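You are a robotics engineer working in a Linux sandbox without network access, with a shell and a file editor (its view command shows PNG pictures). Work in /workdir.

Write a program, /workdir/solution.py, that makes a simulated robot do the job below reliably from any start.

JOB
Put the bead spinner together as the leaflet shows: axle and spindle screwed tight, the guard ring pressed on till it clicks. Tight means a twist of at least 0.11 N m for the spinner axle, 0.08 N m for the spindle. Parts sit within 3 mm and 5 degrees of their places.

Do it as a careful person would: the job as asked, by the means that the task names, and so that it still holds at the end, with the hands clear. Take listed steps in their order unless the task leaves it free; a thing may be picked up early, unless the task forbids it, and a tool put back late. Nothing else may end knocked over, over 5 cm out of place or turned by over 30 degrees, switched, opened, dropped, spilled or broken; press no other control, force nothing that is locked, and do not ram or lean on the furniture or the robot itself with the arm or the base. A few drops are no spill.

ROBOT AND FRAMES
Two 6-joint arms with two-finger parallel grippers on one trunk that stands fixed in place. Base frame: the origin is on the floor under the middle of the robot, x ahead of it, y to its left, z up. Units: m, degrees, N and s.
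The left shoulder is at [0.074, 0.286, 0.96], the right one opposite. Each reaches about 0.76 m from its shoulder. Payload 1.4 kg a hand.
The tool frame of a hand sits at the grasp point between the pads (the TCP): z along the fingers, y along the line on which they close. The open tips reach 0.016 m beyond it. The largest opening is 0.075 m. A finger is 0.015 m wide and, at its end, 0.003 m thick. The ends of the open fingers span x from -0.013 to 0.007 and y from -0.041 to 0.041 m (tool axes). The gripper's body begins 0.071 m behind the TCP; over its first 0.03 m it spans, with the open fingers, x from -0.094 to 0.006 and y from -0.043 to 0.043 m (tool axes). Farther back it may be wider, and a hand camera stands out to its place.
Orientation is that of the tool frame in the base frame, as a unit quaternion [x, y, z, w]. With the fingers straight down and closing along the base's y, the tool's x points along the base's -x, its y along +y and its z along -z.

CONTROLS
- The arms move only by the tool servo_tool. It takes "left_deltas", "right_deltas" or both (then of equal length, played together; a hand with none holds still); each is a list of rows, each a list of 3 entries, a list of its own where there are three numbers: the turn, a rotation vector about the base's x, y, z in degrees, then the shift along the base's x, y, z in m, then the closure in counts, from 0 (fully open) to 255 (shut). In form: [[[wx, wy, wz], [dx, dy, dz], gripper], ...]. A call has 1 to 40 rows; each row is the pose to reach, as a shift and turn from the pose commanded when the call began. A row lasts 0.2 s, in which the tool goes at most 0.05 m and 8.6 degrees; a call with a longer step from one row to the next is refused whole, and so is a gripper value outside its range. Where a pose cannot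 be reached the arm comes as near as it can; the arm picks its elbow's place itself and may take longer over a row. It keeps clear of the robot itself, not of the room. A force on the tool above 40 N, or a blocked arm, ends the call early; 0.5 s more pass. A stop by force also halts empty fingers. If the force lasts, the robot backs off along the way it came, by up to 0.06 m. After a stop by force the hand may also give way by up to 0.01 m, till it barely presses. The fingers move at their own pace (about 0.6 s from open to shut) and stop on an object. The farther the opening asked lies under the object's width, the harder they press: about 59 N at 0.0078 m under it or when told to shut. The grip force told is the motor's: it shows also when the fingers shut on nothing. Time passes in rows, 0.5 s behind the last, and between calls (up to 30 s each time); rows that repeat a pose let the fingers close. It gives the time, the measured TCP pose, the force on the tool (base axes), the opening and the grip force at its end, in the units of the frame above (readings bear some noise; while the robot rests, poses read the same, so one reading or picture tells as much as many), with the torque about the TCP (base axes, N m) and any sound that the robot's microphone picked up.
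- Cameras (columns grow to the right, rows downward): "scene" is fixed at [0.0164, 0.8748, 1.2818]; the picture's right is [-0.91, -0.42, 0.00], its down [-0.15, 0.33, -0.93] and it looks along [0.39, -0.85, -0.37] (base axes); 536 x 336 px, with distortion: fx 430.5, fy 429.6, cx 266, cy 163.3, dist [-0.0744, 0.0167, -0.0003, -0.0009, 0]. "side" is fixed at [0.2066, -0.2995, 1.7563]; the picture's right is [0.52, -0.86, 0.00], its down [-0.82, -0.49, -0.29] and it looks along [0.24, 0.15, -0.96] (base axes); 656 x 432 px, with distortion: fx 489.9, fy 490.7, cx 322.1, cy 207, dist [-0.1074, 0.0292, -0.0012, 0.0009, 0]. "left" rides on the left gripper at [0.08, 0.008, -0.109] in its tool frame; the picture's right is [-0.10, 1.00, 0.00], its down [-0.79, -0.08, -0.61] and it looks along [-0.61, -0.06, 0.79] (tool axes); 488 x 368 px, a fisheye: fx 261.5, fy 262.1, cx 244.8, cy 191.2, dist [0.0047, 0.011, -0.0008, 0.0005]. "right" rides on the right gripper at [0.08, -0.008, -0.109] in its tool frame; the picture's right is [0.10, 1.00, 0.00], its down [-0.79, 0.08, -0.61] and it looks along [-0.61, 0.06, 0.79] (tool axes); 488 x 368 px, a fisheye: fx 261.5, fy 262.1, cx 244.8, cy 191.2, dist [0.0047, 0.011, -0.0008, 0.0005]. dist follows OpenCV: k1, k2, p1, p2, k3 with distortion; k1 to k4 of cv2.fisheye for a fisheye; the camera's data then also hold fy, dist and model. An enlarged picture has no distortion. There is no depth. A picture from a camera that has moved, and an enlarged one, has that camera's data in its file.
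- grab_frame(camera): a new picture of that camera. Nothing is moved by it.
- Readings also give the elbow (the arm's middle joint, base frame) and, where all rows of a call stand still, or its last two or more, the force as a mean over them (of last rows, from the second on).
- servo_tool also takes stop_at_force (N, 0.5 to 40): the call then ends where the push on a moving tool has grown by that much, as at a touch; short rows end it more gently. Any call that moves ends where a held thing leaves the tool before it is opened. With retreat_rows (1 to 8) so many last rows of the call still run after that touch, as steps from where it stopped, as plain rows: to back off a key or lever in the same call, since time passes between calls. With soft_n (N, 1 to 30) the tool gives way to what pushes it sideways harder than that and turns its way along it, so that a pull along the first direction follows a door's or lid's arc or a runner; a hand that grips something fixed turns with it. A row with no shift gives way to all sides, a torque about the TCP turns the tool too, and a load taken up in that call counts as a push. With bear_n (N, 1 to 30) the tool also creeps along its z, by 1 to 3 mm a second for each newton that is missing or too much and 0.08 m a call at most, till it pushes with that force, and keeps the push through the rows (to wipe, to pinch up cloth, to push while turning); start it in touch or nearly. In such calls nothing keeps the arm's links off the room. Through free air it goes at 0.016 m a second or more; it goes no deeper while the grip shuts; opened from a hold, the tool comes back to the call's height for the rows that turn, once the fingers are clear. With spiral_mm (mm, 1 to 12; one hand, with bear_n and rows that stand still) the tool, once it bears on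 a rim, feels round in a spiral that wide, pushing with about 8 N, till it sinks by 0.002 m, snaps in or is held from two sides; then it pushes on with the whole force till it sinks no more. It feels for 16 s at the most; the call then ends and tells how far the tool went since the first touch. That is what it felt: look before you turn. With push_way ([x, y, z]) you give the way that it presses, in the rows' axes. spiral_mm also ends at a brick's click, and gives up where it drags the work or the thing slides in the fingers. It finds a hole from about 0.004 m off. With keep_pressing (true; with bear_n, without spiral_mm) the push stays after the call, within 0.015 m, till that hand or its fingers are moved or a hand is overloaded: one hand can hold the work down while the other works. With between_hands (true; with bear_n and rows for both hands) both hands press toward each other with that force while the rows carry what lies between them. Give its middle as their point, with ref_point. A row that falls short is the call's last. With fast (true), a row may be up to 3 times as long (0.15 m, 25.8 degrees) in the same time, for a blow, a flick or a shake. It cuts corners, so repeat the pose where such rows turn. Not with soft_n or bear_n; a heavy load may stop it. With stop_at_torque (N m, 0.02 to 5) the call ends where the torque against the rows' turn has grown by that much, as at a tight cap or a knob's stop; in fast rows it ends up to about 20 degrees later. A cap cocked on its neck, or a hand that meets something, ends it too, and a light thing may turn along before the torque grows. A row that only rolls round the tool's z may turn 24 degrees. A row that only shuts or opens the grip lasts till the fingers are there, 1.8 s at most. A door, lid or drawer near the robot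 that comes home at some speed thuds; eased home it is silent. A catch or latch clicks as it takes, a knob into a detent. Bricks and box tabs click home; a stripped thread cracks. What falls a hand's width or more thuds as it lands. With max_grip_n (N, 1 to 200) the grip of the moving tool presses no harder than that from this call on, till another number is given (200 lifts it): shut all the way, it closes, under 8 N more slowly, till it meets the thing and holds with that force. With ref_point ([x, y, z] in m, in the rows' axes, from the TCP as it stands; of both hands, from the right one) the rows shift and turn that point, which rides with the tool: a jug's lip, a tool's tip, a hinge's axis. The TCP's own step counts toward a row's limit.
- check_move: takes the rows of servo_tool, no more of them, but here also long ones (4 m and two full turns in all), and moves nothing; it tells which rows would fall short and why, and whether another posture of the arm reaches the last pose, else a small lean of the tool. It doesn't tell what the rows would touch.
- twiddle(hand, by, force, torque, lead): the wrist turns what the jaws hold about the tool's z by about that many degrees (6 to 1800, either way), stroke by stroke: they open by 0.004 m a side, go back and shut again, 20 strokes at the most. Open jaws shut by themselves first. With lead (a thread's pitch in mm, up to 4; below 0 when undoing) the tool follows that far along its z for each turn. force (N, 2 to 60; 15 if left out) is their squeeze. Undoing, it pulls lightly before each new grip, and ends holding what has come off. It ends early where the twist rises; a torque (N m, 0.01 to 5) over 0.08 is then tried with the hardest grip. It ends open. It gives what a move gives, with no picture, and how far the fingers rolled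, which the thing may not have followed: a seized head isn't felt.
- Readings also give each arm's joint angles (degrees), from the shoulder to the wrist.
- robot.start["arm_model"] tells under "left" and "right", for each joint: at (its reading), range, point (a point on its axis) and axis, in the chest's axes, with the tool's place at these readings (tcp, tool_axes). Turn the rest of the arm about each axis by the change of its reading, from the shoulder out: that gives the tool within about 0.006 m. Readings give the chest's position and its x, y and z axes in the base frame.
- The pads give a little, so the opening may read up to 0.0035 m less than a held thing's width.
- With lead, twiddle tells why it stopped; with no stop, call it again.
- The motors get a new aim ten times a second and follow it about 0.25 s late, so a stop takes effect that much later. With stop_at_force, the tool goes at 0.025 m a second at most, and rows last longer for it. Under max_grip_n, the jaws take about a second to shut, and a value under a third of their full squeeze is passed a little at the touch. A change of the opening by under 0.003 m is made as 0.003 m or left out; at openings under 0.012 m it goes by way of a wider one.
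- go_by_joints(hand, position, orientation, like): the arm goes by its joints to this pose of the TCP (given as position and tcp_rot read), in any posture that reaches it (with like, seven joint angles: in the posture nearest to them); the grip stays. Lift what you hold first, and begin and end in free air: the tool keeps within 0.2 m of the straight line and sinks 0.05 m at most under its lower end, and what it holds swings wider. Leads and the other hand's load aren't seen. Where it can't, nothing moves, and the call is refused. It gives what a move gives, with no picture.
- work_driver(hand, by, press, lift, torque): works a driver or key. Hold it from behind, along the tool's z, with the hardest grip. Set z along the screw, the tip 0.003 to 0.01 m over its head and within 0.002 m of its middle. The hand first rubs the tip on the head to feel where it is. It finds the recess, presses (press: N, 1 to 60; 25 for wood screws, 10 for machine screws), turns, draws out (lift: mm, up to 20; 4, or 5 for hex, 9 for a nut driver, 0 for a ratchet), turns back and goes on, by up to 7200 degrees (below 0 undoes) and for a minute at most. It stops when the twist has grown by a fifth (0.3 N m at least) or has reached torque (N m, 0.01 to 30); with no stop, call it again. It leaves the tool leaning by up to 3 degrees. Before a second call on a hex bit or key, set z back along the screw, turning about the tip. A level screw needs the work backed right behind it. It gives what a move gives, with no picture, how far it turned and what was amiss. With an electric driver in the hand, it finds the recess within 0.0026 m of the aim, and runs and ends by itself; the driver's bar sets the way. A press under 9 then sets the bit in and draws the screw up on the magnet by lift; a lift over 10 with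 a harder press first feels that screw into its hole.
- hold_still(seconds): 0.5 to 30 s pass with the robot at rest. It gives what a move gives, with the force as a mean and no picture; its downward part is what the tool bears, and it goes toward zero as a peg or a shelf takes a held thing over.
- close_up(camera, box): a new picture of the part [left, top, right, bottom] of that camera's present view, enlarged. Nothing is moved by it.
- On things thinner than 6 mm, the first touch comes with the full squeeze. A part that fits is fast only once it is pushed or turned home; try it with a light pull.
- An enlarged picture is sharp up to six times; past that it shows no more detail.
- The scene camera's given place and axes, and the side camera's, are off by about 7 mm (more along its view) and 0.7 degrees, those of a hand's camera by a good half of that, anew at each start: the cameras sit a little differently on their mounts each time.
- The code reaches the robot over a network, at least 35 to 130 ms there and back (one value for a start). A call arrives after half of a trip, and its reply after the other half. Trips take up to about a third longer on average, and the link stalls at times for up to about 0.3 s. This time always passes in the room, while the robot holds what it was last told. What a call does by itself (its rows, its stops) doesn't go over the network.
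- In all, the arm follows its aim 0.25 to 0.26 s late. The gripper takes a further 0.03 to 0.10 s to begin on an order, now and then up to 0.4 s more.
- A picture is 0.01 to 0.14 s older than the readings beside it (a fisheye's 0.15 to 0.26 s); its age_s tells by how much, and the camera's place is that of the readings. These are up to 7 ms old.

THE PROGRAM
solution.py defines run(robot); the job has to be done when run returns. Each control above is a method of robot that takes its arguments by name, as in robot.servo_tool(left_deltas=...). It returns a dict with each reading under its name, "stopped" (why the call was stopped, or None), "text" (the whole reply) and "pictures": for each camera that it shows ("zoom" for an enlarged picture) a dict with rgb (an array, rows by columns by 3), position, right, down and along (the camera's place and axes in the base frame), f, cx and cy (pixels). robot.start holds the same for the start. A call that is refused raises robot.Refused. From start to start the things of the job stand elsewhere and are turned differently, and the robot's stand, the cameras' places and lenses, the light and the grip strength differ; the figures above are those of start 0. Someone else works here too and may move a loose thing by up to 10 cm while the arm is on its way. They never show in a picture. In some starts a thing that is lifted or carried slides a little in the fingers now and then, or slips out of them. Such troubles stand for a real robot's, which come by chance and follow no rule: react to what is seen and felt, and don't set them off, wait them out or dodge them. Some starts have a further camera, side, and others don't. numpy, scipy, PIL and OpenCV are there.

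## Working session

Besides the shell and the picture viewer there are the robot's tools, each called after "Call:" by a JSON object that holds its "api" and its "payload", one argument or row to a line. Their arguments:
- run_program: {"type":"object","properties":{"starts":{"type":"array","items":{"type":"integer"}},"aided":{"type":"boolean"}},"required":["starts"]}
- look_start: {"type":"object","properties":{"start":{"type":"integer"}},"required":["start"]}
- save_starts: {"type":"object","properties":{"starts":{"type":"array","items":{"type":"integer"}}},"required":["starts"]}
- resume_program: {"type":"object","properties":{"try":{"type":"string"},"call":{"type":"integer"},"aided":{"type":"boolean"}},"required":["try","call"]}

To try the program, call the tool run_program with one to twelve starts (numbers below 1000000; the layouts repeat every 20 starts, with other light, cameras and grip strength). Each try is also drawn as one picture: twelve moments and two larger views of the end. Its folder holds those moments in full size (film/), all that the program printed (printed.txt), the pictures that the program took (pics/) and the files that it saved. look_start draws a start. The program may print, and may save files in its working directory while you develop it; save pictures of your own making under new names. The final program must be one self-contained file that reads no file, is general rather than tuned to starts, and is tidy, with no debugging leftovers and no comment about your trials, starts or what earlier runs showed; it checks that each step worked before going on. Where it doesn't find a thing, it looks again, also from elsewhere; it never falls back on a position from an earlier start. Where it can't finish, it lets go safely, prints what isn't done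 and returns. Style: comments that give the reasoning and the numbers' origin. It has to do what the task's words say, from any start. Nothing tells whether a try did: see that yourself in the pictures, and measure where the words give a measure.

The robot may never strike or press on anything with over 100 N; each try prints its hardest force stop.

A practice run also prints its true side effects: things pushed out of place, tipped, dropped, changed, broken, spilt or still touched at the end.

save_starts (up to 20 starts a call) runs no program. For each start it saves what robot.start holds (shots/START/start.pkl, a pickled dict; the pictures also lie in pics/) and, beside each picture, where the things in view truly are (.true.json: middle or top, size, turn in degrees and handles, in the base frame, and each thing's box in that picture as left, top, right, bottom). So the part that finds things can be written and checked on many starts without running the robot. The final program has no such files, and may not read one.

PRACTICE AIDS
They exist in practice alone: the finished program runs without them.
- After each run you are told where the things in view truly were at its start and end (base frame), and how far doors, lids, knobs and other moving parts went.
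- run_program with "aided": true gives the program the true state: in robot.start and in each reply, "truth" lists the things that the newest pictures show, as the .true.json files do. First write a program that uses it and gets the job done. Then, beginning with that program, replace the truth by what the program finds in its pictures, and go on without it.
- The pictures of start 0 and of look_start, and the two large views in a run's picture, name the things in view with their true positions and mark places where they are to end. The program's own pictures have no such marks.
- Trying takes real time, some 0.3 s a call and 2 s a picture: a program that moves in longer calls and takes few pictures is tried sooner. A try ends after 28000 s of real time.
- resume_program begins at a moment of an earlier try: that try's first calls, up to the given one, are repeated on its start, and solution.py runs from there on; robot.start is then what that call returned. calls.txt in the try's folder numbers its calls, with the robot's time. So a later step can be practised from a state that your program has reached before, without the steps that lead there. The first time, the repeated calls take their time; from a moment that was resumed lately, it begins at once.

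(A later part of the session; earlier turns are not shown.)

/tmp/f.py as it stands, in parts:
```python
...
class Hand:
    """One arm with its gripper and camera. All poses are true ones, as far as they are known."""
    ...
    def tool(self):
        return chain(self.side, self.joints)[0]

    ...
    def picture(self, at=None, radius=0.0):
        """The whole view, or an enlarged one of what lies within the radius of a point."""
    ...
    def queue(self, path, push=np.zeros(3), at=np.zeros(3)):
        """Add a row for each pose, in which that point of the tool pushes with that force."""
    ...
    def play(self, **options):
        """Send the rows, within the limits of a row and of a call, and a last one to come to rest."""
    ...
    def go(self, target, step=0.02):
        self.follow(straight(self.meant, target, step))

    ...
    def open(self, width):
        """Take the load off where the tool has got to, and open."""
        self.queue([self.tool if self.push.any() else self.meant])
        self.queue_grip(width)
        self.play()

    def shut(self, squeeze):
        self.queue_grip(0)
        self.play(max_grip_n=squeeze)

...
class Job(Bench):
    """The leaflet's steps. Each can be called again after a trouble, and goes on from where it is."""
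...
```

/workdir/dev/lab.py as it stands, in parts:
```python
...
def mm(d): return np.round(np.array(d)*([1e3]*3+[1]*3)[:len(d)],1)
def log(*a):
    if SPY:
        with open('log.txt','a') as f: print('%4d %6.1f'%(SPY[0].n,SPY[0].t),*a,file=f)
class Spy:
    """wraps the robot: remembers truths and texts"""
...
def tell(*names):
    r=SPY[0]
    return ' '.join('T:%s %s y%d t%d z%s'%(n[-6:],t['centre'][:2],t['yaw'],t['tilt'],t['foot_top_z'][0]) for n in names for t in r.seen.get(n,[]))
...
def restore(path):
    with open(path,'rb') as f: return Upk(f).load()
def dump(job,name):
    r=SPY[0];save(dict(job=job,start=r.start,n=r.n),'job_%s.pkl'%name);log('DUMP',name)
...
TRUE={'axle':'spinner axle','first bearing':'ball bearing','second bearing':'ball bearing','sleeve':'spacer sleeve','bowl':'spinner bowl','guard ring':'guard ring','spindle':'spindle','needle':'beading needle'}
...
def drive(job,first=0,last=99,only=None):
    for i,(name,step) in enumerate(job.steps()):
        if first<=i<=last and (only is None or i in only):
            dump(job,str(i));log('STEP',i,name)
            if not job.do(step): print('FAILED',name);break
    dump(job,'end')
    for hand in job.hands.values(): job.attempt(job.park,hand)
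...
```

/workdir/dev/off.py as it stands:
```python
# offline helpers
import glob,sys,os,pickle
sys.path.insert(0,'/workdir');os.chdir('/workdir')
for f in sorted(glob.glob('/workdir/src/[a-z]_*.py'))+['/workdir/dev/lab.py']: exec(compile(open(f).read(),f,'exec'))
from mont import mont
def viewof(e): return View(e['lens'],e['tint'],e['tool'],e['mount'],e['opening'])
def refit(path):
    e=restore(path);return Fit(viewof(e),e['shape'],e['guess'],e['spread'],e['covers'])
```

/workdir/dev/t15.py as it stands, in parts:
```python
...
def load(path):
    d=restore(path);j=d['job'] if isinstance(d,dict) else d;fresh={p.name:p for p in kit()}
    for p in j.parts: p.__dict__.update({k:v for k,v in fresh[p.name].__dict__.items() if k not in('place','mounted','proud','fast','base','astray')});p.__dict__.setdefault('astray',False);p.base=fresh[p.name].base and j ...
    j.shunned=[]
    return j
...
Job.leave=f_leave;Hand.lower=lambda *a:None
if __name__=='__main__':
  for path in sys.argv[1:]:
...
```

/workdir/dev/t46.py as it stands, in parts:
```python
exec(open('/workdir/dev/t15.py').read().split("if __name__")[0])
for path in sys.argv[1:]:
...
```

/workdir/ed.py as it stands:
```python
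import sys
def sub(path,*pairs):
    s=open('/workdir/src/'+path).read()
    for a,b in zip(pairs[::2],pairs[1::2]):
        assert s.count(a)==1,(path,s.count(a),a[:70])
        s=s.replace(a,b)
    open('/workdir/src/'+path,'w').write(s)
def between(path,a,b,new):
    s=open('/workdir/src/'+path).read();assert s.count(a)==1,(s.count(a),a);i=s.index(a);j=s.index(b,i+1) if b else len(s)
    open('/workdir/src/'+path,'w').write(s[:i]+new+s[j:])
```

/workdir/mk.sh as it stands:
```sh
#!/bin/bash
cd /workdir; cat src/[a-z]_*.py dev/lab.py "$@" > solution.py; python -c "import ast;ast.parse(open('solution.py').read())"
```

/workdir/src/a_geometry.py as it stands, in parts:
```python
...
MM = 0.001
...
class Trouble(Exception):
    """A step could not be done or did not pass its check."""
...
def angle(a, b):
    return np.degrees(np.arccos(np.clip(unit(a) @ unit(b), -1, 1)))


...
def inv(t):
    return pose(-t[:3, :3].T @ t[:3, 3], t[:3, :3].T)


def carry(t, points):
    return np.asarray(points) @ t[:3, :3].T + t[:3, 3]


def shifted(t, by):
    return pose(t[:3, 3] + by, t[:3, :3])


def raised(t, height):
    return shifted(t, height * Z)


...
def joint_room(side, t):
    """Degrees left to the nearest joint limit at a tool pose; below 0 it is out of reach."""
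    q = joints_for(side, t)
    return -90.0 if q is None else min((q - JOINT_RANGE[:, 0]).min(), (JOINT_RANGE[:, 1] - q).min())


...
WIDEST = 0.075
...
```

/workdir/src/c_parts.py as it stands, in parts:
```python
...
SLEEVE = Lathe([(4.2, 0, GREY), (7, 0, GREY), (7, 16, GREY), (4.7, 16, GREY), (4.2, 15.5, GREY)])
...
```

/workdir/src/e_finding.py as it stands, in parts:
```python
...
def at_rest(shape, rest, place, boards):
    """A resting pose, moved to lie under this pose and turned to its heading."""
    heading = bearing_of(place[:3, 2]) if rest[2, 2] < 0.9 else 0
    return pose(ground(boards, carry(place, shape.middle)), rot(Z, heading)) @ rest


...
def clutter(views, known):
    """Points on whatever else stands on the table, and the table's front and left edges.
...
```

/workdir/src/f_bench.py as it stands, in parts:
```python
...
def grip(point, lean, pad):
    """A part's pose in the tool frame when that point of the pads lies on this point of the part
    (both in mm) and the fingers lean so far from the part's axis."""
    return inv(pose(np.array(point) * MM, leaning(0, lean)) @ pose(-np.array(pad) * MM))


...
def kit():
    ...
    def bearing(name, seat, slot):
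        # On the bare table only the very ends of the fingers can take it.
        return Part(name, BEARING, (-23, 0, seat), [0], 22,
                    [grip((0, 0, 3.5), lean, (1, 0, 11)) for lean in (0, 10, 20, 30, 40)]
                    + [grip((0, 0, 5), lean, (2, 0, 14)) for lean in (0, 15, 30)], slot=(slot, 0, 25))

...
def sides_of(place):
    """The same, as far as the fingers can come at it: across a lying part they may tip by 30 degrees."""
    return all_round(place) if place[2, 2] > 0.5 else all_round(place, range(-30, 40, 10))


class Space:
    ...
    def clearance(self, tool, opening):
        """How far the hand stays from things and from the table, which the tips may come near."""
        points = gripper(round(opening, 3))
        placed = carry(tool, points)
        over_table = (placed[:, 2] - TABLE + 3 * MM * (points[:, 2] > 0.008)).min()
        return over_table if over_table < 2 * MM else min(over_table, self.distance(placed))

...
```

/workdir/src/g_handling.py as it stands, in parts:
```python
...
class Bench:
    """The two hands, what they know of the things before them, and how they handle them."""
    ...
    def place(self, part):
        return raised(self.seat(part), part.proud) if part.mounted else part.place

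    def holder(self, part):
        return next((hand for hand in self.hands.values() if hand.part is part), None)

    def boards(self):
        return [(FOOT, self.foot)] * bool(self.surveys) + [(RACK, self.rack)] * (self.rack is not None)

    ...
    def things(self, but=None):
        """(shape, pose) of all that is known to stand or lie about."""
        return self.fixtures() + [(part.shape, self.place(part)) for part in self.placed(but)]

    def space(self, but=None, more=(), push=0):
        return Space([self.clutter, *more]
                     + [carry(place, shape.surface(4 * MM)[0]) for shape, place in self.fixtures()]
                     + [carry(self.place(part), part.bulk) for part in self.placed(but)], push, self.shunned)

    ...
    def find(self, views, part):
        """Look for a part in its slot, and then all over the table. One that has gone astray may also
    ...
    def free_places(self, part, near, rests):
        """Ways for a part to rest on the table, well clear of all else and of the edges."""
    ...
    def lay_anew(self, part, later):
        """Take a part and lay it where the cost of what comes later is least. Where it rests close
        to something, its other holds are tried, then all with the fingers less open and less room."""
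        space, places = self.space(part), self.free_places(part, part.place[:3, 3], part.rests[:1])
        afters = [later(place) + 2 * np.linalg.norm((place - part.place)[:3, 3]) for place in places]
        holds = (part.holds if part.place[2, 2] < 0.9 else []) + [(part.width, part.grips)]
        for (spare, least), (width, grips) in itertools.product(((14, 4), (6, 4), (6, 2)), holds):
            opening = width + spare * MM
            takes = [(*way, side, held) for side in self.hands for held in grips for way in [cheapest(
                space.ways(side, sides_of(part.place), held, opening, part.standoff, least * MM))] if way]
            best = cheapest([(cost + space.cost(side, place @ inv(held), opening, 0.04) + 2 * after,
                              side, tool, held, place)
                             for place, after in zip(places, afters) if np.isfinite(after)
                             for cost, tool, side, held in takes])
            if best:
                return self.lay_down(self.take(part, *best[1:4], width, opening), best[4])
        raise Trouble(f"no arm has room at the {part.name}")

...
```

```bash
cd /workdir; cat > dev/t47.py <<'E'
exec(open('/workdir/dev/t15.py').read().split("if __name__")[0])
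for path in sys.argv[1:]:
    d=restore(path);j=load(path);out=[];t0=time.time()
    for p in [p for p in j.parts if p.astray and not p.mounted and not j.holder(p)]:
        p.place=None;j.find(d['views'],p);j.clutter,j.front,j.left=clutter(d['views'],j.things())
        if p.place[2,2]>.9: p.place=at_rest(p.shape,p.rests[0],p.place,j.boards())
        sp=j.space(p);print(path,p.name,mm(carry(p.place,p.shape.middle)))
        holds=(p.holds if p.place[2,2]<.9 else [])+[(p.width,p.grips)]
        for w,gs in holds:
            row=[]
            for g in gs:
                c=[(sp.clearance(pl@inv(g),w+6*MM),max(min(joint_room(s,pl@inv(g)),joint_room(s,raised(pl@inv(g),.055))+3) for s in j.hands)) for pl in sides_of(p.place)]
                row.append('%d:%.1f/%.1f'%(angle(g[:3,2],-Z),1e3*max(a for a,b in c),1e3*max([a for a,b in c if b>2] or [-.099])))
            print('  ',round(w*1e3),*row)
        print('   free places',len(j.free_places(p,p.place[:3,3],p.rests[:1])))
E
python dev/t47.py $(for s in 180 185 188 189; do echo runs/058_start$s/survey3.pkl; done) runs/058_start182/survey4.pkl
```

```text
runs/058_start180/survey3.pkl first bearing [ 511.1 -173.2  743.5]
   22 0:1.5/1.5 10:0.5/0.5 20:-0.3/-0.3 30:-0.8/-0.8 40:-1.2/-1.2 0:6.0/6.0 15:4.8/4.8 30:3.8/3.8
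   free places 120
runs/058_start185/survey3.pkl first bearing [ 398.6 -260.9  758.5]
   22 0:1.2/1.1 10:1.4/1.4 20:1.6/1.6 30:1.4/1.0 40:1.4/1.4 0:1.5/1.5 15:1.4/1.4 30:1.4/1.4
   free places 120
runs/058_start188/survey3.pkl sleeve [518.1  -6.4 767.3]
   14 50:0.6/-99.0 49:1.6/1.1 59:1.0/0.9 59:1.3/1.0 69:1.1/1.1 69:1.4/0.8 79:1.1/0.8 79:1.9/1.4 89:2.1/1.0 89:2.8/1.0 99:1.8/0.8 99:2.3/1.3 109:1.6/1.6 109:1.6/1.3 119:1.2/1.2 119:1.0/1.0 129:1.4/1.4 129:1.0/0.6
   16 90:4.7/2.9 90:4.7/2.0
   14 0:-71.3/-99.0 10:-58.9/-99.0 20:-43.9/-99.0 30:-27.0/-99.0 40:-9.2/-99.0 67:1.1/0.7
   free places 120
runs/058_start189/survey3.pkl first bearing [410.  -48.6 743.5]
   22 0:1.5/1.5 10:0.5/0.5 20:-0.3/-0.3 30:-0.8/-0.8 40:-1.2/-1.2 0:1.7/1.7 15:1.6/1.6 30:2.0/2.0
   free places 120
runs/058_start182/survey4.pkl sleeve [296.2  -4.8 748. ]
   14 0:2.0/2.0 10:1.6/1.6 20:1.4/1.4 30:1.7/1.7 40:1.6/1.5 67:-39.4/-39.4
   free places 120
```

```bash
cd /workdir; cat > /tmp/e5.py <<'E'
exec(open('/workdir/ed.py').read())
sub('f_bench.py','grip((0, 0, 5), lean, (2, 0, 14)) for lean in (0, 15, 30)','grip((0, 0, 5), lean, (2 + lean / 30, 0, 14)) for lean in (0, 15, 30)')
sub('g_handling.py','''        space, places = self.space(part), self.free_places(part, part.place[:3, 3], part.rests[:1])
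''','''        # A sleeve that is pinched by its ends cannot be stood up, only laid down again.
        places = self.free_places(part, part.place[:3, 3], part.rests[:2 if part.shape is SLEEVE else 1])
''','''        holds = (part.holds if part.place[2, 2] < 0.9 else []) + [(part.width, part.grips)]
''','''        # With the part at the fingers' straight edge, they need no room on that side of it.
        at_edge = [(part.width, [shifted(held, 3 * MM * X) for held in part.grips])]
        space, holds = self.space(part), part.holds if part.place[2, 2] < 0.5 else at_edge
''')
E
python /tmp/e5.py
python dev/t46.py runs/058_start183/survey5.pkl runs/058_start184/survey4.pkl runs/058_start186/survey3.pkl runs/058_start190/survey3.pkl runs/058_start187/survey4.pkl > /tmp/o1.txt 2>&1  &  python dev/t46.py $(for s in 180 185 188 189; do echo runs/058_start$s/survey3.pkl; done) runs/058_start182/survey4.pkl  > /tmp/o2.txt 2>&1; wait; cat /tmp/o1.txt /tmp/o2.txt
```

```text
058_start183/survey5 second bearing [ 446 -151  763] t0 | take r 69/30 rel30 w22/27 | lay [ 330 -160] h0 | take r 99/0 rel0 w22/40 55
058_start184/survey4 first bearing [ 521 -136  763] t0 | take r 89/30 rel30 w22/27 | lay [ 430 -140] h0 | take r -29/30 rel30 w22/40 20
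058_start186/survey3 first bearing [ 396 -102  764] t0 | take l -99/30 rel30 w22/27 | lay [ 310 -180] h0 | take r -9/0 rel0 w22/40 60
058_start190/survey3 second bearing [ 441 -158  764] t0 | take r 9/30 rel30 w22/27 | lay [ 370 -200] h0 | take r -44/0 rel0 w22/40 39
058_start187/survey4 first bearing [382 -39 758] t0 | take r 99/0 rel0 w22/27 | lay [410   0] h0 | take l -44/15 rel15 w22/40 28
058_start180/survey3 first bearing [ 511 -173  742] t0 | take r 69/30 rel30 w22/36 | lay [ 470 -180] h0 | take r 59/30 rel30 w22/40 17
058_start185/survey3 first bearing [ 398 -260  758] t0 | no arm has room at the first bearing 42
058_start188/survey3 sleeve [518  -6 767] t90 | take l -43/20 rel90 w16/22 | lay [415 -65] h134 | take r 134/22 rel67 w14/32 32
058_start189/survey3 first bearing [410 -48 742] t0 | take r 109/15 rel15 w22/27 | lay [390  80] h0 | take l -114/0 rel0 w22/40 34
058_start182/survey4 sleeve [296  -4 748] t0 | take l -159/0 rel0 w14/20 | lay [270   0] h0 | take l -119/10 rel10 w14/32 87
```

```bash
cd /workdir; cat > dev/z9.py <<'E'

# axle drop tests: let it fall while it is carried
def run(robot):
    r=Spy(robot);job=Job(r);seed=int(abs(r.start['pictures']['left']['rgb'].astype(int).sum()))%100000;rng=np.random.default_rng(seed)
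    follow,travel=Hand.follow,Bench.travel;armed=[False];left=[2];carries=[0]
    def trav(s,hand,*a):
        if hand.part and left[0]:
            carries[0]+=1
            armed[0]=rng.random()<0.55 or (angle(hand.held[:3,2],-Z)<55)
        return travel(s,hand,*a)
    def fol(s,path):
        if armed[0] and s.part:
            armed[0]=False;left[0]-=1;k=min(int(rng.integers(2,8)),len(path)-1)
            s.queue(path[:k]);s.closure=round(255*(1-(s.opening+0.008)/WIDEST));s.queue((path+path[-1:]*3)[k:k+3]);s.play()
            where=mm(carry(s.tool@s.held,s.part.shape.middle));s.go(raised(s.meant,0.03));s.shut(30);s.picture()
            log('DROPPED',s.part.name,k,len(path),where,tell(TRUE[s.part.name]));raise Trouble('test drop')
        return follow(s,path)
    Hand.follow,Bench.travel=fol,trav
    class Done(Exception): pass
    def stop(*a): raise Done
    Job.run_down=stop
    try: drive(job,0,1)
    except Done: print('AXLE IN');dump(job,'end')
E
./mk.sh dev/z9.py
```

```text
(no output)
```

Call:
{"api": "run_program", "payload": {
  "starts": [200,201,202,203,204,205,206,207,208,209,210,211],
  "aided": true
}}

```text
start 200: the program ran to its end; ended at 344 s after 178 calls; force stops 0; side effects: none; picture: runs/059_start200/film.png
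truly, at the start (base frame, m): spinner foot middle [0.55, -0.082, 0.75], turned -90.0 degrees; ball bearing middle [0.482, -0.247, 0.768], turned 85.0 degrees; ball bearing middle [0.398, -0.24, 0.768], turned 85.0 degrees; spacer sleeve middle [0.44, -0.244, 0.773], turned 85.0 degrees; spinner bowl middle [0.546, 0.103, 0.77], turned 86.0 degrees; beading needle middle [0.569, -0.257, 0.796], turned 105.0 degrees; spinner axle middle [0.556, -0.364, 0.753], turned 120.0 degrees; guard ring middle [0.397, 0.102, 0.752], turned 81.0 degrees; spindle middle [0.393, -0.148, 0.75], turned 144.0 degrees; peg block middle [0.488, -0.248, 0.755], turned -95.0 degrees; brake cheek middle [0.458, -0.465, 0.774], turned -93.0 degrees
truly, at the end (base frame, m): spinner foot middle [0.55, -0.082, 0.75], turned -90.0 degrees; ball bearing middle [0.482, -0.247, 0.768], turned 85.0 degrees; ball bearing middle [0.398, -0.24, 0.768], turned 85.0 degrees; spacer sleeve middle [0.44, -0.244, 0.773], turned 85.0 degrees; spinner bowl middle [0.546, 0.103, 0.77], turned 86.0 degrees; beading needle middle [0.569, -0.257, 0.796], turned 105.0 degrees; spinner axle middle [0.55, -0.059, 0.783], turned 149.0 degrees; guard ring middle [0.397, 0.102, 0.752], turned 81.0 degrees; spindle middle [0.393, -0.148, 0.75], turned 144.0 degrees; leaflet middle [0.746, -0.124, 0.873], turned -89.0 degrees; peg block middle [0.488, -0.248, 0.755], turned -95.0 degrees; coil bridge middle [0.603, -0.425, 0.779], turned 3.0 degrees; plain cheek middle [0.528, -0.465, 0.771], turned -86.0 degrees; brake cheek middle [0.458, -0.465, 0.774], turned -93.0 degrees
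Trouble: test drop
Trouble: test drop
AXLE IN

start 201: the program ran to its end; ended at 360 s after 182 calls; force stops 0; side effects: none; picture: runs/059_start201/film.png
truly, at the start (base frame, m): spinner foot middle [0.51, -0.037, 0.75], turned -86.0 degrees; ball bearing middle [0.461, -0.223, 0.768], turned 81.0 degrees; ball bearing middle [0.378, -0.21, 0.768], turned 81.0 degrees; spacer sleeve middle [0.419, -0.217, 0.773], turned 81.0 degrees; spinner bowl middle [0.519, 0.177, 0.77], turned 93.0 degrees; beading needle middle [0.547, -0.238, 0.796], turned 101.0 degrees; spinner axle middle [0.395, 0.003, 0.753], turned 45.0 degrees; guard ring middle [0.392, 0.118, 0.752], turned 91.0 degrees; spindle middle [0.367, -0.086, 0.75], turned -91.0 degrees; peg block middle [0.467, -0.224, 0.755], turned -99.0 degrees; brake cheek middle [0.408, -0.415, 0.774], turned -93.0 degrees; plain cheek middle [0.478, -0.415, 0.771], turned -86.0 degrees; coil bridge middle [0.553, -0.375, 0.779], turned 3.0 degrees; brake cheek middle [0.408, -0.495, 0.774], turned -87.0 degrees; plain cheek middle [0.478, -0.495, 0.771], turned -94.0 degrees; leaflet middle [0.696, -0.055, 0.873], turned -89.0 degrees
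truly, at the end (base frame, m): spinner foot middle [0.511, -0.038, 0.75], turned -87.0 degrees; ball bearing middle [0.461, -0.223, 0.768], turned 81.0 degrees; ball bearing middle [0.378, -0.21, 0.768], turned 81.0 degrees; spacer sleeve middle [0.419, -0.217, 0.773], turned 81.0 degrees; spinner bowl middle [0.519, 0.177, 0.77], turned 93.0 degrees; beading needle middle [0.547, -0.238, 0.796], turned 101.0 degrees; spinner axle middle [0.509, -0.015, 0.783], turned 165.0 degrees; guard ring middle [0.392, 0.118, 0.752], turned 91.0 degrees; spindle middle [0.367, -0.086, 0.75], turned -91.0 degrees; leaflet middle [0.696, -0.055, 0.873], turned -89.0 degrees; peg block middle [0.467, -0.224, 0.755], turned -99.0 degrees; coil bridge middle [0.553, -0.375, 0.779], turned 3.0 degrees; plain cheek middle [0.478, -0.415, 0.771], turned -86.0 degrees; brake cheek middle [0.408, -0.415, 0.774], turned -93.0 degrees
Trouble: test drop
Trouble: test drop
AXLE IN

start 202: the program ran to its end; ended at 309 s after 156 calls; force stops 0; side effects: none; picture: runs/059_start202/film.png
truly, at the start (base frame, m): spinner foot middle [0.369, -0.037, 0.75], turned -72.0 degrees; ball bearing middle [0.358, -0.206, 0.768], turned 94.0 degrees; ball bearing middle [0.274, -0.211, 0.768], turned 94.0 degrees; spacer sleeve middle [0.316, -0.209, 0.773], turned 94.0 degrees; spinner bowl middle [0.431, 0.178, 0.77], turned 86.0 degrees; beading needle middle [0.445, -0.203, 0.796], turned 114.0 degrees; spinner axle middle [0.324, -0.274, 0.753], turned 11.0 degrees; guard ring middle [0.287, 0.155, 0.752], turned 90.0 degrees; spindle middle [0.237, -0.042, 0.75], turned 90.0 degrees; peg block middle [0.364, -0.206, 0.755], turned -86.0 degrees; coil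 bridge middle [0.453, -0.375, 0.779], turned 3.0 degrees; brake cheek middle [0.308, -0.415, 0.774], turned -93.0 degrees; plain cheek middle [0.378, -0.415, 0.771], turned -86.0 degrees; brake cheek middle [0.308, -0.495, 0.774], turned -87.0 degrees; plain cheek middle [0.378, -0.495, 0.771], turned -94.0 degrees; leaflet middle [0.597, -0.02, 0.873], turned -90.0 degrees
truly, at the end (base frame, m): spinner foot middle [0.369, -0.037, 0.75], turned -73.0 degrees; ball bearing middle [0.357, -0.205, 0.768], turned 95.0 degrees; ball bearing middle [0.274, -0.211, 0.768], turned 95.0 degrees; spacer sleeve middle [0.315, -0.208, 0.773], turned 95.0 degrees; spinner bowl middle [0.431, 0.178, 0.77], turned 86.0 degrees; beading needle middle [0.445, -0.2, 0.796], turned 115.0 degrees; spinner axle middle [0.362, -0.015, 0.783], turned -120.0 degrees; guard ring middle [0.287, 0.155, 0.752], turned 90.0 degrees; spindle middle [0.237, -0.042, 0.75], turned 90.0 degrees; peg block middle [0.363, -0.204, 0.755], turned -85.0 degrees; brake cheek middle [0.308, -0.415, 0.774], turned -93.0 degrees; leaflet middle [0.597, -0.02, 0.873], turned -90.0 degrees; brake cheek middle [0.308, -0.495, 0.774], turned -87.0 degrees; plain cheek middle [0.378, -0.415, 0.771], turned -86.0 degrees; plain cheek middle [0.378, -0.495, 0.771], turned -94.0 degrees; coil bridge middle [0.453, -0.375, 0.779], turned 3.0 degrees
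Trouble: test drop
Trouble: test drop
AXLE IN

start 203: the program ran to its end; ended at 387 s after 180 calls; force stops 0; side effects: none; picture: runs/059_start203/film.png
truly, at the start (base frame, m): spinner foot middle [0.446, -0.145, 0.75], turned -85.0 degrees; ball bearing middle [0.412, -0.28, 0.768], turned 90.0 degrees; ball bearing middle [0.328, -0.28, 0.768], turned 90.0 degrees; spacer sleeve middle [0.37, -0.28, 0.773], turned 90.0 degrees; spinner bowl middle [0.483, 0.038, 0.77], turned 89.0 degrees; beading needle middle [0.499, -0.282, 0.796], turned 110.0 degrees; spinner axle middle [0.291, -0.169, 0.753], turned -137.0 degrees; guard ring middle [0.339, 0.061, 0.752], turned 100.0 degrees; spindle middle [0.367, -0.385, 0.75], turned -109.0 degrees; peg block middle [0.418, -0.28, 0.755], turned -90.0 degrees; brake cheek middle [0.358, -0.515, 0.774], turned -93.0 degrees; plain cheek middle [0.428, -0.515, 0.771], turned -86.0 degrees; coil bridge middle [0.503, -0.475, 0.779], turned 3.0 degrees; brake cheek middle [0.358, -0.595, 0.774], turned -87.0 degrees; leaflet middle [0.647, -0.12, 0.873], turned -90.0 degrees; plain cheek middle [0.428, -0.595, 0.771], turned -94.0 degrees
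truly, at the end (base frame, m): spinner foot middle [0.447, -0.145, 0.75], turned -85.0 degrees; ball bearing middle [0.412, -0.28, 0.768], turned 90.0 degrees; ball bearing middle [0.328, -0.28, 0.768], turned 90.0 degrees; spacer sleeve middle [0.37, -0.28, 0.773], turned 90.0 degrees; spinner bowl middle [0.483, 0.038, 0.77], turned 89.0 degrees; beading needle middle [0.499, -0.282, 0.796], turned 110.0 degrees; spinner axle middle [0.445, -0.122, 0.783], turned 115.0 degrees; guard ring middle [0.339, 0.061, 0.752], turned 100.0 degrees; spindle middle [0.367, -0.385, 0.75], turned -109.0 degrees; peg block middle [0.418, -0.28, 0.755], turned -90.0 degrees; leaflet middle [0.647, -0.12, 0.873], turned -90.0 degrees; coil bridge middle [0.503, -0.475, 0.779], turned 3.0 degrees; plain cheek middle [0.428, -0.515, 0.771], turned -86.0 degrees; brake cheek middle [0.358, -0.515, 0.774], turned -93.0 degrees
Trouble: the axle is not where it should be
Trouble: test drop
Trouble: test drop
AXLE IN

start 204: the program ran to its end; ended at 358 s after 201 calls; force stops 0; side effects: none; picture: runs/059_start204/film.png
truly, at the start (base frame, m): spinner foot middle [0.536, -0.102, 0.75], turned -92.0 degrees; ball bearing middle [0.512, -0.23, 0.768], turned 90.0 degrees; ball bearing middle [0.428, -0.23, 0.768], turned 90.0 degrees; spacer sleeve middle [0.47, -0.23, 0.773], turned 90.0 degrees; spinner bowl middle [0.567, 0.113, 0.77], turned 92.0 degrees; beading needle middle [0.599, -0.232, 0.796], turned 110.0 degrees; spinner axle middle [0.484, -0.325, 0.753], turned -15.0 degrees; guard ring middle [0.441, 0.07, 0.752], turned 86.0 degrees; spindle middle [0.388, -0.294, 0.75], turned 162.0 degrees; peg block middle [0.518, -0.23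, 0.755], turned -90.0 degrees; brake cheek middle [0.458, -0.465, 0.774], turned -93.0 degrees; plain cheek middle [0.528, -0.465, 0.771], turned -86.0 degrees; brake cheek middle [0.458, -0.545, 0.774], turned -87.0 degrees; coil bridge middle [0.603, -0.425, 0.779], turned 3.0 degrees; plain cheek middle [0.528, -0.545, 0.771], turned -94.0 degrees
truly, at the end (base frame, m): spinner foot middle [0.536, -0.102, 0.75], turned -92.0 degrees; ball bearing middle [0.512, -0.23, 0.768], turned 90.0 degrees; ball bearing middle [0.428, -0.23, 0.768], turned 90.0 degrees; spacer sleeve middle [0.47, -0.23, 0.773], turned 90.0 degrees; spinner bowl middle [0.567, 0.113, 0.77], turned 92.0 degrees; beading needle middle [0.599, -0.232, 0.796], turned 110.0 degrees; spinner axle middle [0.536, -0.079, 0.783], turned 71.0 degrees; guard ring middle [0.441, 0.07, 0.752], turned 86.0 degrees; spindle middle [0.388, -0.292, 0.75], turned 105.0 degrees; peg block middle [0.518, -0.23, 0.755], turned -90.0 degrees; leaflet middle [0.747, -0.07, 0.873], turned -90.0 degrees; coil bridge middle [0.603, -0.425, 0.779], turned 3.0 degrees; plain cheek middle [0.528, -0.465, 0.771], turned -86.0 degrees; brake cheek middle [0.458, -0.465, 0.774], turned -93.0 degrees
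Trouble: test drop
Trouble: test drop
AXLE IN

start 205: the program ran to its end; ended at 378 s after 199 calls; force stops 0; side effects: none; picture: runs/059_start205/film.png
truly, at the start (base frame, m): spinner foot middle [0.514, -0.072, 0.75], turned -90.0 degrees; ball bearing middle [0.456, -0.271, 0.768], turned 95.0 degrees; ball bearing middle [0.372, -0.279, 0.768], turned 95.0 degrees; spacer sleeve middle [0.414, -0.275, 0.773], turned 95.0 degrees; spinner bowl middle [0.514, 0.104, 0.77], turned 89.0 degrees; beading needle middle [0.543, -0.266, 0.796], turned 115.0 degrees; spinner axle middle [0.422, -0.192, 0.753], turned 69.0 degrees; guard ring middle [0.365, -0.006, 0.752], turned 52.0 degrees; spindle middle [0.336, -0.152, 0.75], turned 118.0 degrees; peg block middle [0.462, -0.271, 0.755], turned -85.0 degrees; brake cheek middle [0.408, -0.465, 0.774], turned -93.0 degrees; plain cheek middle [0.478, -0.465, 0.771], turned -86.0 degrees; coil bridge middle [0.553, -0.425, 0.779], turned 3.0 degrees; brake cheek middle [0.408, -0.545, 0.774], turned -87.0 degrees; leaflet middle [0.697, -0.07, 0.873], turned -90.0 degrees; plain cheek middle [0.478, -0.545, 0.771], turned -94.0 degrees
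truly, at the end (base frame, m): spinner foot middle [0.514, -0.073, 0.75], turned -90.0 degrees; ball bearing middle [0.456, -0.271, 0.768], turned 95.0 degrees; ball bearing middle [0.372, -0.279, 0.768], turned 95.0 degrees; spacer sleeve middle [0.414, -0.275, 0.773], turned 95.0 degrees; spinner bowl middle [0.514, 0.104, 0.77], turned 89.0 degrees; beading needle middle [0.543, -0.266, 0.796], turned 115.0 degrees; spinner axle middle [0.514, -0.05, 0.783], turned 114.0 degrees; guard ring middle [0.365, -0.006, 0.752], turned 52.0 degrees; spindle middle [0.336, -0.152, 0.75], turned 118.0 degrees; leaflet middle [0.697, -0.07, 0.873], turned -90.0 degrees; peg block middle [0.462, -0.271, 0.755], turned -85.0 degrees; coil bridge middle [0.553, -0.425, 0.779], turned 3.0 degrees; plain cheek middle [0.478, -0.465, 0.771], turned -86.0 degrees; brake cheek middle [0.408, -0.465, 0.774], turned -93.0 degrees
Trouble: test drop
Trouble: stopped in row 5 (right hand): the held thing left the tool; the commanded pose is now the measured one
AXLE IN

start 206: the program ran to its end; ended at 383 s after 203 calls; force stops 0; side effects: none; picture: runs/059_start206/film.png
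truly, at the start (base frame, m): spinner foot middle [0.404, -0.105, 0.75], turned -87.0 degrees; ball bearing middle [0.362, -0.273, 0.768], turned 89.0 degrees; ball bearing middle [0.278, -0.271, 0.768], turned 89.0 degrees; spacer sleeve middle [0.32, -0.272, 0.773], turned 89.0 degrees; spinner bowl middle [0.357, 0.07, 0.77], turned 99.0 degrees; beading needle middle [0.45, -0.276, 0.796], turned 109.0 degrees; spinner axle middle [0.283, -0.22, 0.75], turned 40.0 degrees; guard ring middle [0.268, -0.085, 0.752], turned 91.0 degrees; spindle middle [0.417, -0.387, 0.75], turned -169.0 degrees; peg block middle [0.368, -0.273, 0.755], turned -91.0 degrees; brake cheek middle [0.308, -0.515, 0.774], turned -93.0 degrees; plain cheek middle [0.378, -0.515, 0.771], turned -86.0 degrees; coil bridge middle [0.453, -0.475, 0.779], turned 3.0 degrees; leaflet middle [0.597, -0.137, 0.873], turned -90.0 degrees; brake cheek middle [0.308, -0.595, 0.774], turned -87.0 degrees; plain cheek middle [0.378, -0.595, 0.771], turned -94.0 degrees
truly, at the end (base frame, m): spinner foot middle [0.404, -0.105, 0.75], turned -87.0 degrees; ball bearing middle [0.362, -0.273, 0.768], turned 89.0 degrees; ball bearing middle [0.278, -0.271, 0.768], turned 89.0 degrees; spacer sleeve middle [0.32, -0.272, 0.773], turned 89.0 degrees; spinner bowl middle [0.357, 0.07, 0.77], turned 99.0 degrees; beading needle middle [0.45, -0.276, 0.796], turned 109.0 degrees; spinner axle middle [0.403, -0.082, 0.783], turned 53.0 degrees; guard ring middle [0.268, -0.085, 0.752], turned 91.0 degrees; spindle middle [0.417, -0.387, 0.75], turned -169.0 degrees; leaflet middle [0.597, -0.137, 0.873], turned -90.0 degrees; peg block middle [0.368, -0.273, 0.755], turned -91.0 degrees; coil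 bridge middle [0.453, -0.475, 0.779], turned 3.0 degrees; plain cheek middle [0.378, -0.515, 0.771], turned -86.0 degrees
Trouble: test drop
Trouble: test drop
AXLE IN

start 207: the program ran to its end; ended at 675 s after 393 calls; force stops 0; side effects: sp axle is still touched; picture: runs/059_start207/film.png
truly, at the start (base frame, m): spinner foot middle [0.512, 0.094, 0.75], turned 95.0 degrees; ball bearing middle [0.437, -0.063, 0.768], turned 84.0 degrees; ball bearing middle [0.354, -0.054, 0.768], turned 84.0 degrees; spacer sleeve middle [0.395, -0.059, 0.773], turned 84.0 degrees; spinner bowl middle [0.518, 0.249, 0.77], turned 91.0 degrees; beading needle middle [0.524, -0.076, 0.796], turned 104.0 degrees; spinner axle middle [0.373, -0.147, 0.753], turned 137.0 degrees; guard ring middle [0.372, 0.268, 0.752], turned -113.0 degrees; spindle middle [0.365, 0.063, 0.75], turned 177.0 degrees; brake cheek middle [0.408, -0.395, 0.774], turned -87.0 degrees; seed bead dish middle [0.383, -0.52, 0.753], turned 90.0 degrees; brake cheek middle [0.408, -0.315, 0.774], turned -93.0 degrees; plain cheek middle [0.478, -0.395, 0.771], turned -94.0 degrees; plain cheek middle [0.478, -0.315, 0.771], turned -86.0 degrees; coil bridge middle [0.553, -0.385, 0.779], turned -3.0 degrees; frame board middle [0.508, -0.62, 0.785], turned -90.0 degrees
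truly, at the end (base frame, m): spinner foot middle [0.176, 0.403, 0.952], turned 176.0 degrees; ball bearing middle [0.44, -0.073, 0.768], turned 76.0 degrees; ball bearing middle [0.357, -0.06, 0.768], turned 82.0 degrees; spacer sleeve middle [0.399, -0.066, 0.773], turned 82.0 degrees; spinner bowl middle [0.518, 0.247, 0.77], turned 91.0 degrees; beading needle middle [0.526, -0.087, 0.796], turned 102.0 degrees; spinner axle middle [0.213, 0.413, 0.964], turned -50.0 degrees; guard ring middle [0.372, 0.268, 0.752], turned -113.0 degrees; spindle middle [0.377, 0.054, 0.75], turned -35.0 degrees; brake cheek middle [0.408, -0.395, 0.774], turned -87.0 degrees; brake cheek middle [0.408, -0.315, 0.774], turned -93.0 degrees; seed bead dish middle [0.383, -0.52, 0.753], turned 90.0 degrees; plain cheek middle [0.478, -0.395, 0.771], turned -94.0 degrees; plain cheek middle [0.478, -0.315, 0.771], turned -86.0 degrees; coil bridge middle [0.553, -0.385, 0.779], turned -3.0 degrees; coil bridge middle [0.553, -0.275, 0.779], turned 3.0 degrees
Trouble: test drop
Trouble: stopped in row 7 (right hand): the held thing left the tool; the commanded pose is now the measured one
Trouble: test drop
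Trouble: the axle does not go in
Trouble: the left hand has met something
Trouble: the place for the axle is not to be seen
Trouble: the place for the axle is not to be seen
Trouble: the left hand has met something
Trouble: the place for the axle is not to be seen
Trouble: the place for the axle is not to be seen
Trouble: the left arm fell short
FAILED screw the axle in

start 208: the program ran to its end; ended at 322 s after 161 calls; force stops 0; side effects: none; picture: runs/059_start208/film.png
truly, at the start (base frame, m): spinner foot middle [0.562, 0.007, 0.75], turned -93.0 degrees; ball bearing middle [0.511, -0.12, 0.768], turned 91.0 degrees; ball bearing middle [0.427, -0.121, 0.768], turned 91.0 degrees; spacer sleeve middle [0.469, -0.121, 0.773], turned 91.0 degrees; spinner bowl middle [0.577, 0.226, 0.77], turned 88.0 degrees; beading needle middle [0.599, -0.121, 0.796], turned 111.0 degrees; spinner axle middle [0.516, -0.21, 0.753], turned -39.0 degrees; guard ring middle [0.45, 0.169, 0.752], turned 89.0 degrees; spindle middle [0.428, 0.061, 0.75], turned 167.0 degrees; brake cheek middle [0.458, -0.445, 0.774], turned -87.0 degrees; brake cheek middle [0.458, -0.365, 0.774], turned -93.0 degrees; seed bead dish middle [0.433, -0.57, 0.753], turned 90.0 degrees; plain cheek middle [0.528, -0.445, 0.771], turned -94.0 degrees; plain cheek middle [0.528, -0.365, 0.771], turned -86.0 degrees; peg block middle [0.517, -0.12, 0.755], turned -89.0 degrees; coil bridge middle [0.603, -0.435, 0.779], turned -3.0 degrees
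truly, at the end (base frame, m): spinner foot middle [0.562, 0.007, 0.75], turned -93.0 degrees; ball bearing middle [0.511, -0.12, 0.768], turned 91.0 degrees; ball bearing middle [0.427, -0.121, 0.768], turned 91.0 degrees; spacer sleeve middle [0.469, -0.121, 0.773], turned 91.0 degrees; spinner bowl middle [0.577, 0.226, 0.77], turned 88.0 degrees; beading needle middle [0.599, -0.121, 0.796], turned 111.0 degrees; spinner axle middle [0.563, 0.03, 0.783], turned 167.0 degrees; guard ring middle [0.45, 0.169, 0.752], turned 89.0 degrees; spindle middle [0.428, 0.061, 0.75], turned 167.0 degrees; leaflet middle [0.746, 0.008, 0.873], turned -91.0 degrees; peg block middle [0.517, -0.12, 0.755], turned -89.0 degrees; brake cheek middle [0.458, -0.445, 0.774], turned -87.0 degrees; brake cheek middle [0.458, -0.365, 0.774], turned -93.0 degrees; seed bead dish middle [0.433, -0.57, 0.753], turned 90.0 degrees; plain cheek middle [0.528, -0.445, 0.771], turned -94.0 degrees; plain cheek middle [0.528, -0.365, 0.771], turned -86.0 degrees
Trouble: test drop
Trouble: test drop
AXLE IN

start 209: the program ran to its end; ended at 308 s after 170 calls; force stops 0; side effects: none; picture: runs/059_start209/film.png
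truly, at the start (base frame, m): spinner foot middle [0.49, 0.054, 0.75], turned -90.0 degrees; ball bearing middle [0.462, -0.08, 0.768], turned 90.0 degrees; ball bearing middle [0.378, -0.08, 0.768], turned 90.0 degrees; spacer sleeve middle [0.42, -0.08, 0.773], turned 90.0 degrees; spinner bowl middle [0.508, 0.263, 0.77], turned 80.0 degrees; beading needle middle [0.549, -0.082, 0.796], turned 110.0 degrees; spinner axle middle [0.404, -0.172, 0.753], turned -36.0 degrees; guard ring middle [0.365, 0.217, 0.752], turned -173.0 degrees; spindle middle [0.381, -0.004, 0.75], turned -123.0 degrees; brake cheek middle [0.408, -0.395, 0.774], turned -87.0 degrees; seed bead dish middle [0.383, -0.52, 0.753], turned 90.0 degrees; brake cheek middle [0.408, -0.315, 0.774], turned -93.0 degrees; plain cheek middle [0.478, -0.395, 0.771], turned -94.0 degrees; plain cheek middle [0.478, -0.315, 0.771], turned -86.0 degrees; peg block middle [0.468, -0.08, 0.755], turned -90.0 degrees; leaflet middle [0.696, 0.101, 0.873], turned -92.0 degrees
truly, at the end (base frame, m): spinner foot middle [0.488, 0.055, 0.75], turned -90.0 degrees; ball bearing middle [0.462, -0.08, 0.768], turned 90.0 degrees; ball bearing middle [0.378, -0.08, 0.768], turned 90.0 degrees; spacer sleeve middle [0.42, -0.08, 0.773], turned 90.0 degrees; spinner bowl middle [0.508, 0.263, 0.77], turned 80.0 degrees; beading needle middle [0.549, -0.082, 0.796], turned 110.0 degrees; spinner axle middle [0.488, 0.078, 0.783], turned -166.0 degrees; guard ring middle [0.365, 0.217, 0.752], turned -173.0 degrees; spindle middle [0.381, -0.004, 0.75], turned -123.0 degrees; peg block middle [0.468, -0.08, 0.755], turned -90.0 degrees; leaflet middle [0.696, 0.101, 0.873], turned -92.0 degrees; brake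 cheek middle [0.408, -0.395, 0.774], turned -87.0 degrees; seed bead dish middle [0.383, -0.52, 0.753], turned 90.0 degrees; brake cheek middle [0.408, -0.315, 0.774], turned -93.0 degrees; plain cheek middle [0.478, -0.395, 0.771], turned -94.0 degrees; plain cheek middle [0.478, -0.315, 0.771], turned -86.0 degrees
Trouble: test drop
Trouble: test drop
AXLE IN

start 210: the program ran to its end; ended at 272 s after 140 calls; force stops 0; side effects: none; picture: runs/059_start210/film.png
truly, at the start (base frame, m): spinner foot middle [0.464, -0.097, 0.75], turned -87.0 degrees; ball bearing middle [0.388, -0.274, 0.768], turned 91.0 degrees; ball bearing middle [0.304, -0.276, 0.768], turned 91.0 degrees; spacer sleeve middle [0.346, -0.275, 0.773], turned 91.0 degrees; spinner bowl middle [0.459, 0.086, 0.77], turned 88.0 degrees; beading needle middle [0.476, -0.275, 0.796], turned 111.0 degrees; spinner axle middle [0.335, -0.083, 0.753], turned -11.0 degrees; guard ring middle [0.331, 0.064, 0.752], turned -84.0 degrees; spindle middle [0.296, -0.159, 0.75], turned -178.0 degrees; peg block middle [0.394, -0.274, 0.755], turned -89.0 degrees; brake cheek middle [0.358, -0.465, 0.774], turned -93.0 degrees; plain cheek middle [0.428, -0.465, 0.771], turned -86.0 degrees; coil bridge middle [0.503, -0.425, 0.779], turned 3.0 degrees; brake cheek middle [0.358, -0.545, 0.774], turned -87.0 degrees; plain cheek middle [0.428, -0.545, 0.771], turned -94.0 degrees; leaflet middle [0.64, -0.075, 0.873], turned -90.0 degrees
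truly, at the end (base frame, m): spinner foot middle [0.464, -0.097, 0.75], turned -88.0 degrees; ball bearing middle [0.388, -0.274, 0.768], turned 91.0 degrees; ball bearing middle [0.304, -0.276, 0.768], turned 91.0 degrees; spacer sleeve middle [0.346, -0.275, 0.773], turned 91.0 degrees; spinner bowl middle [0.459, 0.086, 0.77], turned 88.0 degrees; beading needle middle [0.476, -0.275, 0.796], turned 111.0 degrees; spinner axle middle [0.463, -0.074, 0.783], turned 72.0 degrees; guard ring middle [0.331, 0.064, 0.752], turned -84.0 degrees; spindle middle [0.296, -0.159, 0.75], turned -178.0 degrees; leaflet middle [0.64, -0.075, 0.873], turned -90.0 degrees; peg block middle [0.394, -0.274, 0.755], turned -89.0 degrees; coil bridge middle [0.503, -0.425, 0.779], turned 3.0 degrees; plain cheek middle [0.428, -0.465, 0.771], turned -86.0 degrees; brake cheek middle [0.358, -0.465, 0.774], turned -93.0 degrees
Trouble: test drop
Trouble: test drop
AXLE IN

start 211: the program ran to its end; ended at 370 s after 165 calls; force stops 0; side effects: none; picture: runs/059_start211/film.png
truly, at the start (base frame, m): spinner foot middle [0.417, -0.059, 0.75], turned -83.0 degrees; ball bearing middle [0.333, -0.209, 0.768], turned 93.0 degrees; ball bearing middle [0.249, -0.213, 0.768], turned 93.0 degrees; spacer sleeve middle [0.291, -0.211, 0.773], turned 93.0 degrees; spinner bowl middle [0.419, 0.128, 0.77], turned -89.0 degrees; beading needle middle [0.42, -0.207, 0.796], turned 113.0 degrees; spinner axle middle [0.277, -0.007, 0.753], turned -166.0 degrees; guard ring middle [0.291, 0.118, 0.752], turned 84.0 degrees; spindle middle [0.292, -0.095, 0.75], turned 106.0 degrees; peg block middle [0.339, -0.208, 0.755], turned -87.0 degrees;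 coil bridge middle [0.453, -0.425, 0.779], turned 3.0 degrees; brake cheek middle [0.308, -0.465, 0.774], turned -93.0 degrees; plain cheek middle [0.378, -0.465, 0.771], turned -86.0 degrees; leaflet middle [0.597, -0.07, 0.873], turned -90.0 degrees; brake cheek middle [0.308, -0.545, 0.774], turned -87.0 degrees; plain cheek middle [0.378, -0.545, 0.771], turned -94.0 degrees
truly, at the end (base frame, m): spinner foot middle [0.416, -0.059, 0.75], turned -83.0 degrees; ball bearing middle [0.333, -0.209, 0.768], turned 93.0 degrees; ball bearing middle [0.249, -0.213, 0.768], turned 93.0 degrees; spacer sleeve middle [0.291, -0.211, 0.773], turned 93.0 degrees; spinner bowl middle [0.419, 0.128, 0.77], turned -89.0 degrees; beading needle middle [0.42, -0.207, 0.796], turned 113.0 degrees; spinner axle middle [0.413, -0.036, 0.783], turned -164.0 degrees; guard ring middle [0.291, 0.118, 0.752], turned 84.0 degrees; spindle middle [0.292, -0.095, 0.75], turned 106.0 degrees; leaflet middle [0.597, -0.07, 0.873], turned -90.0 degrees; peg block middle [0.339, -0.208, 0.755], turned -87.0 degrees; coil bridge middle [0.453, -0.425, 0.779], turned 3.0 degrees; plain cheek middle [0.378, -0.465, 0.771], turned -86.0 degrees; brake cheek middle [0.308, -0.465, 0.774], turned -93.0 degrees
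Trouble: test drop
Trouble: test drop
AXLE IN
```

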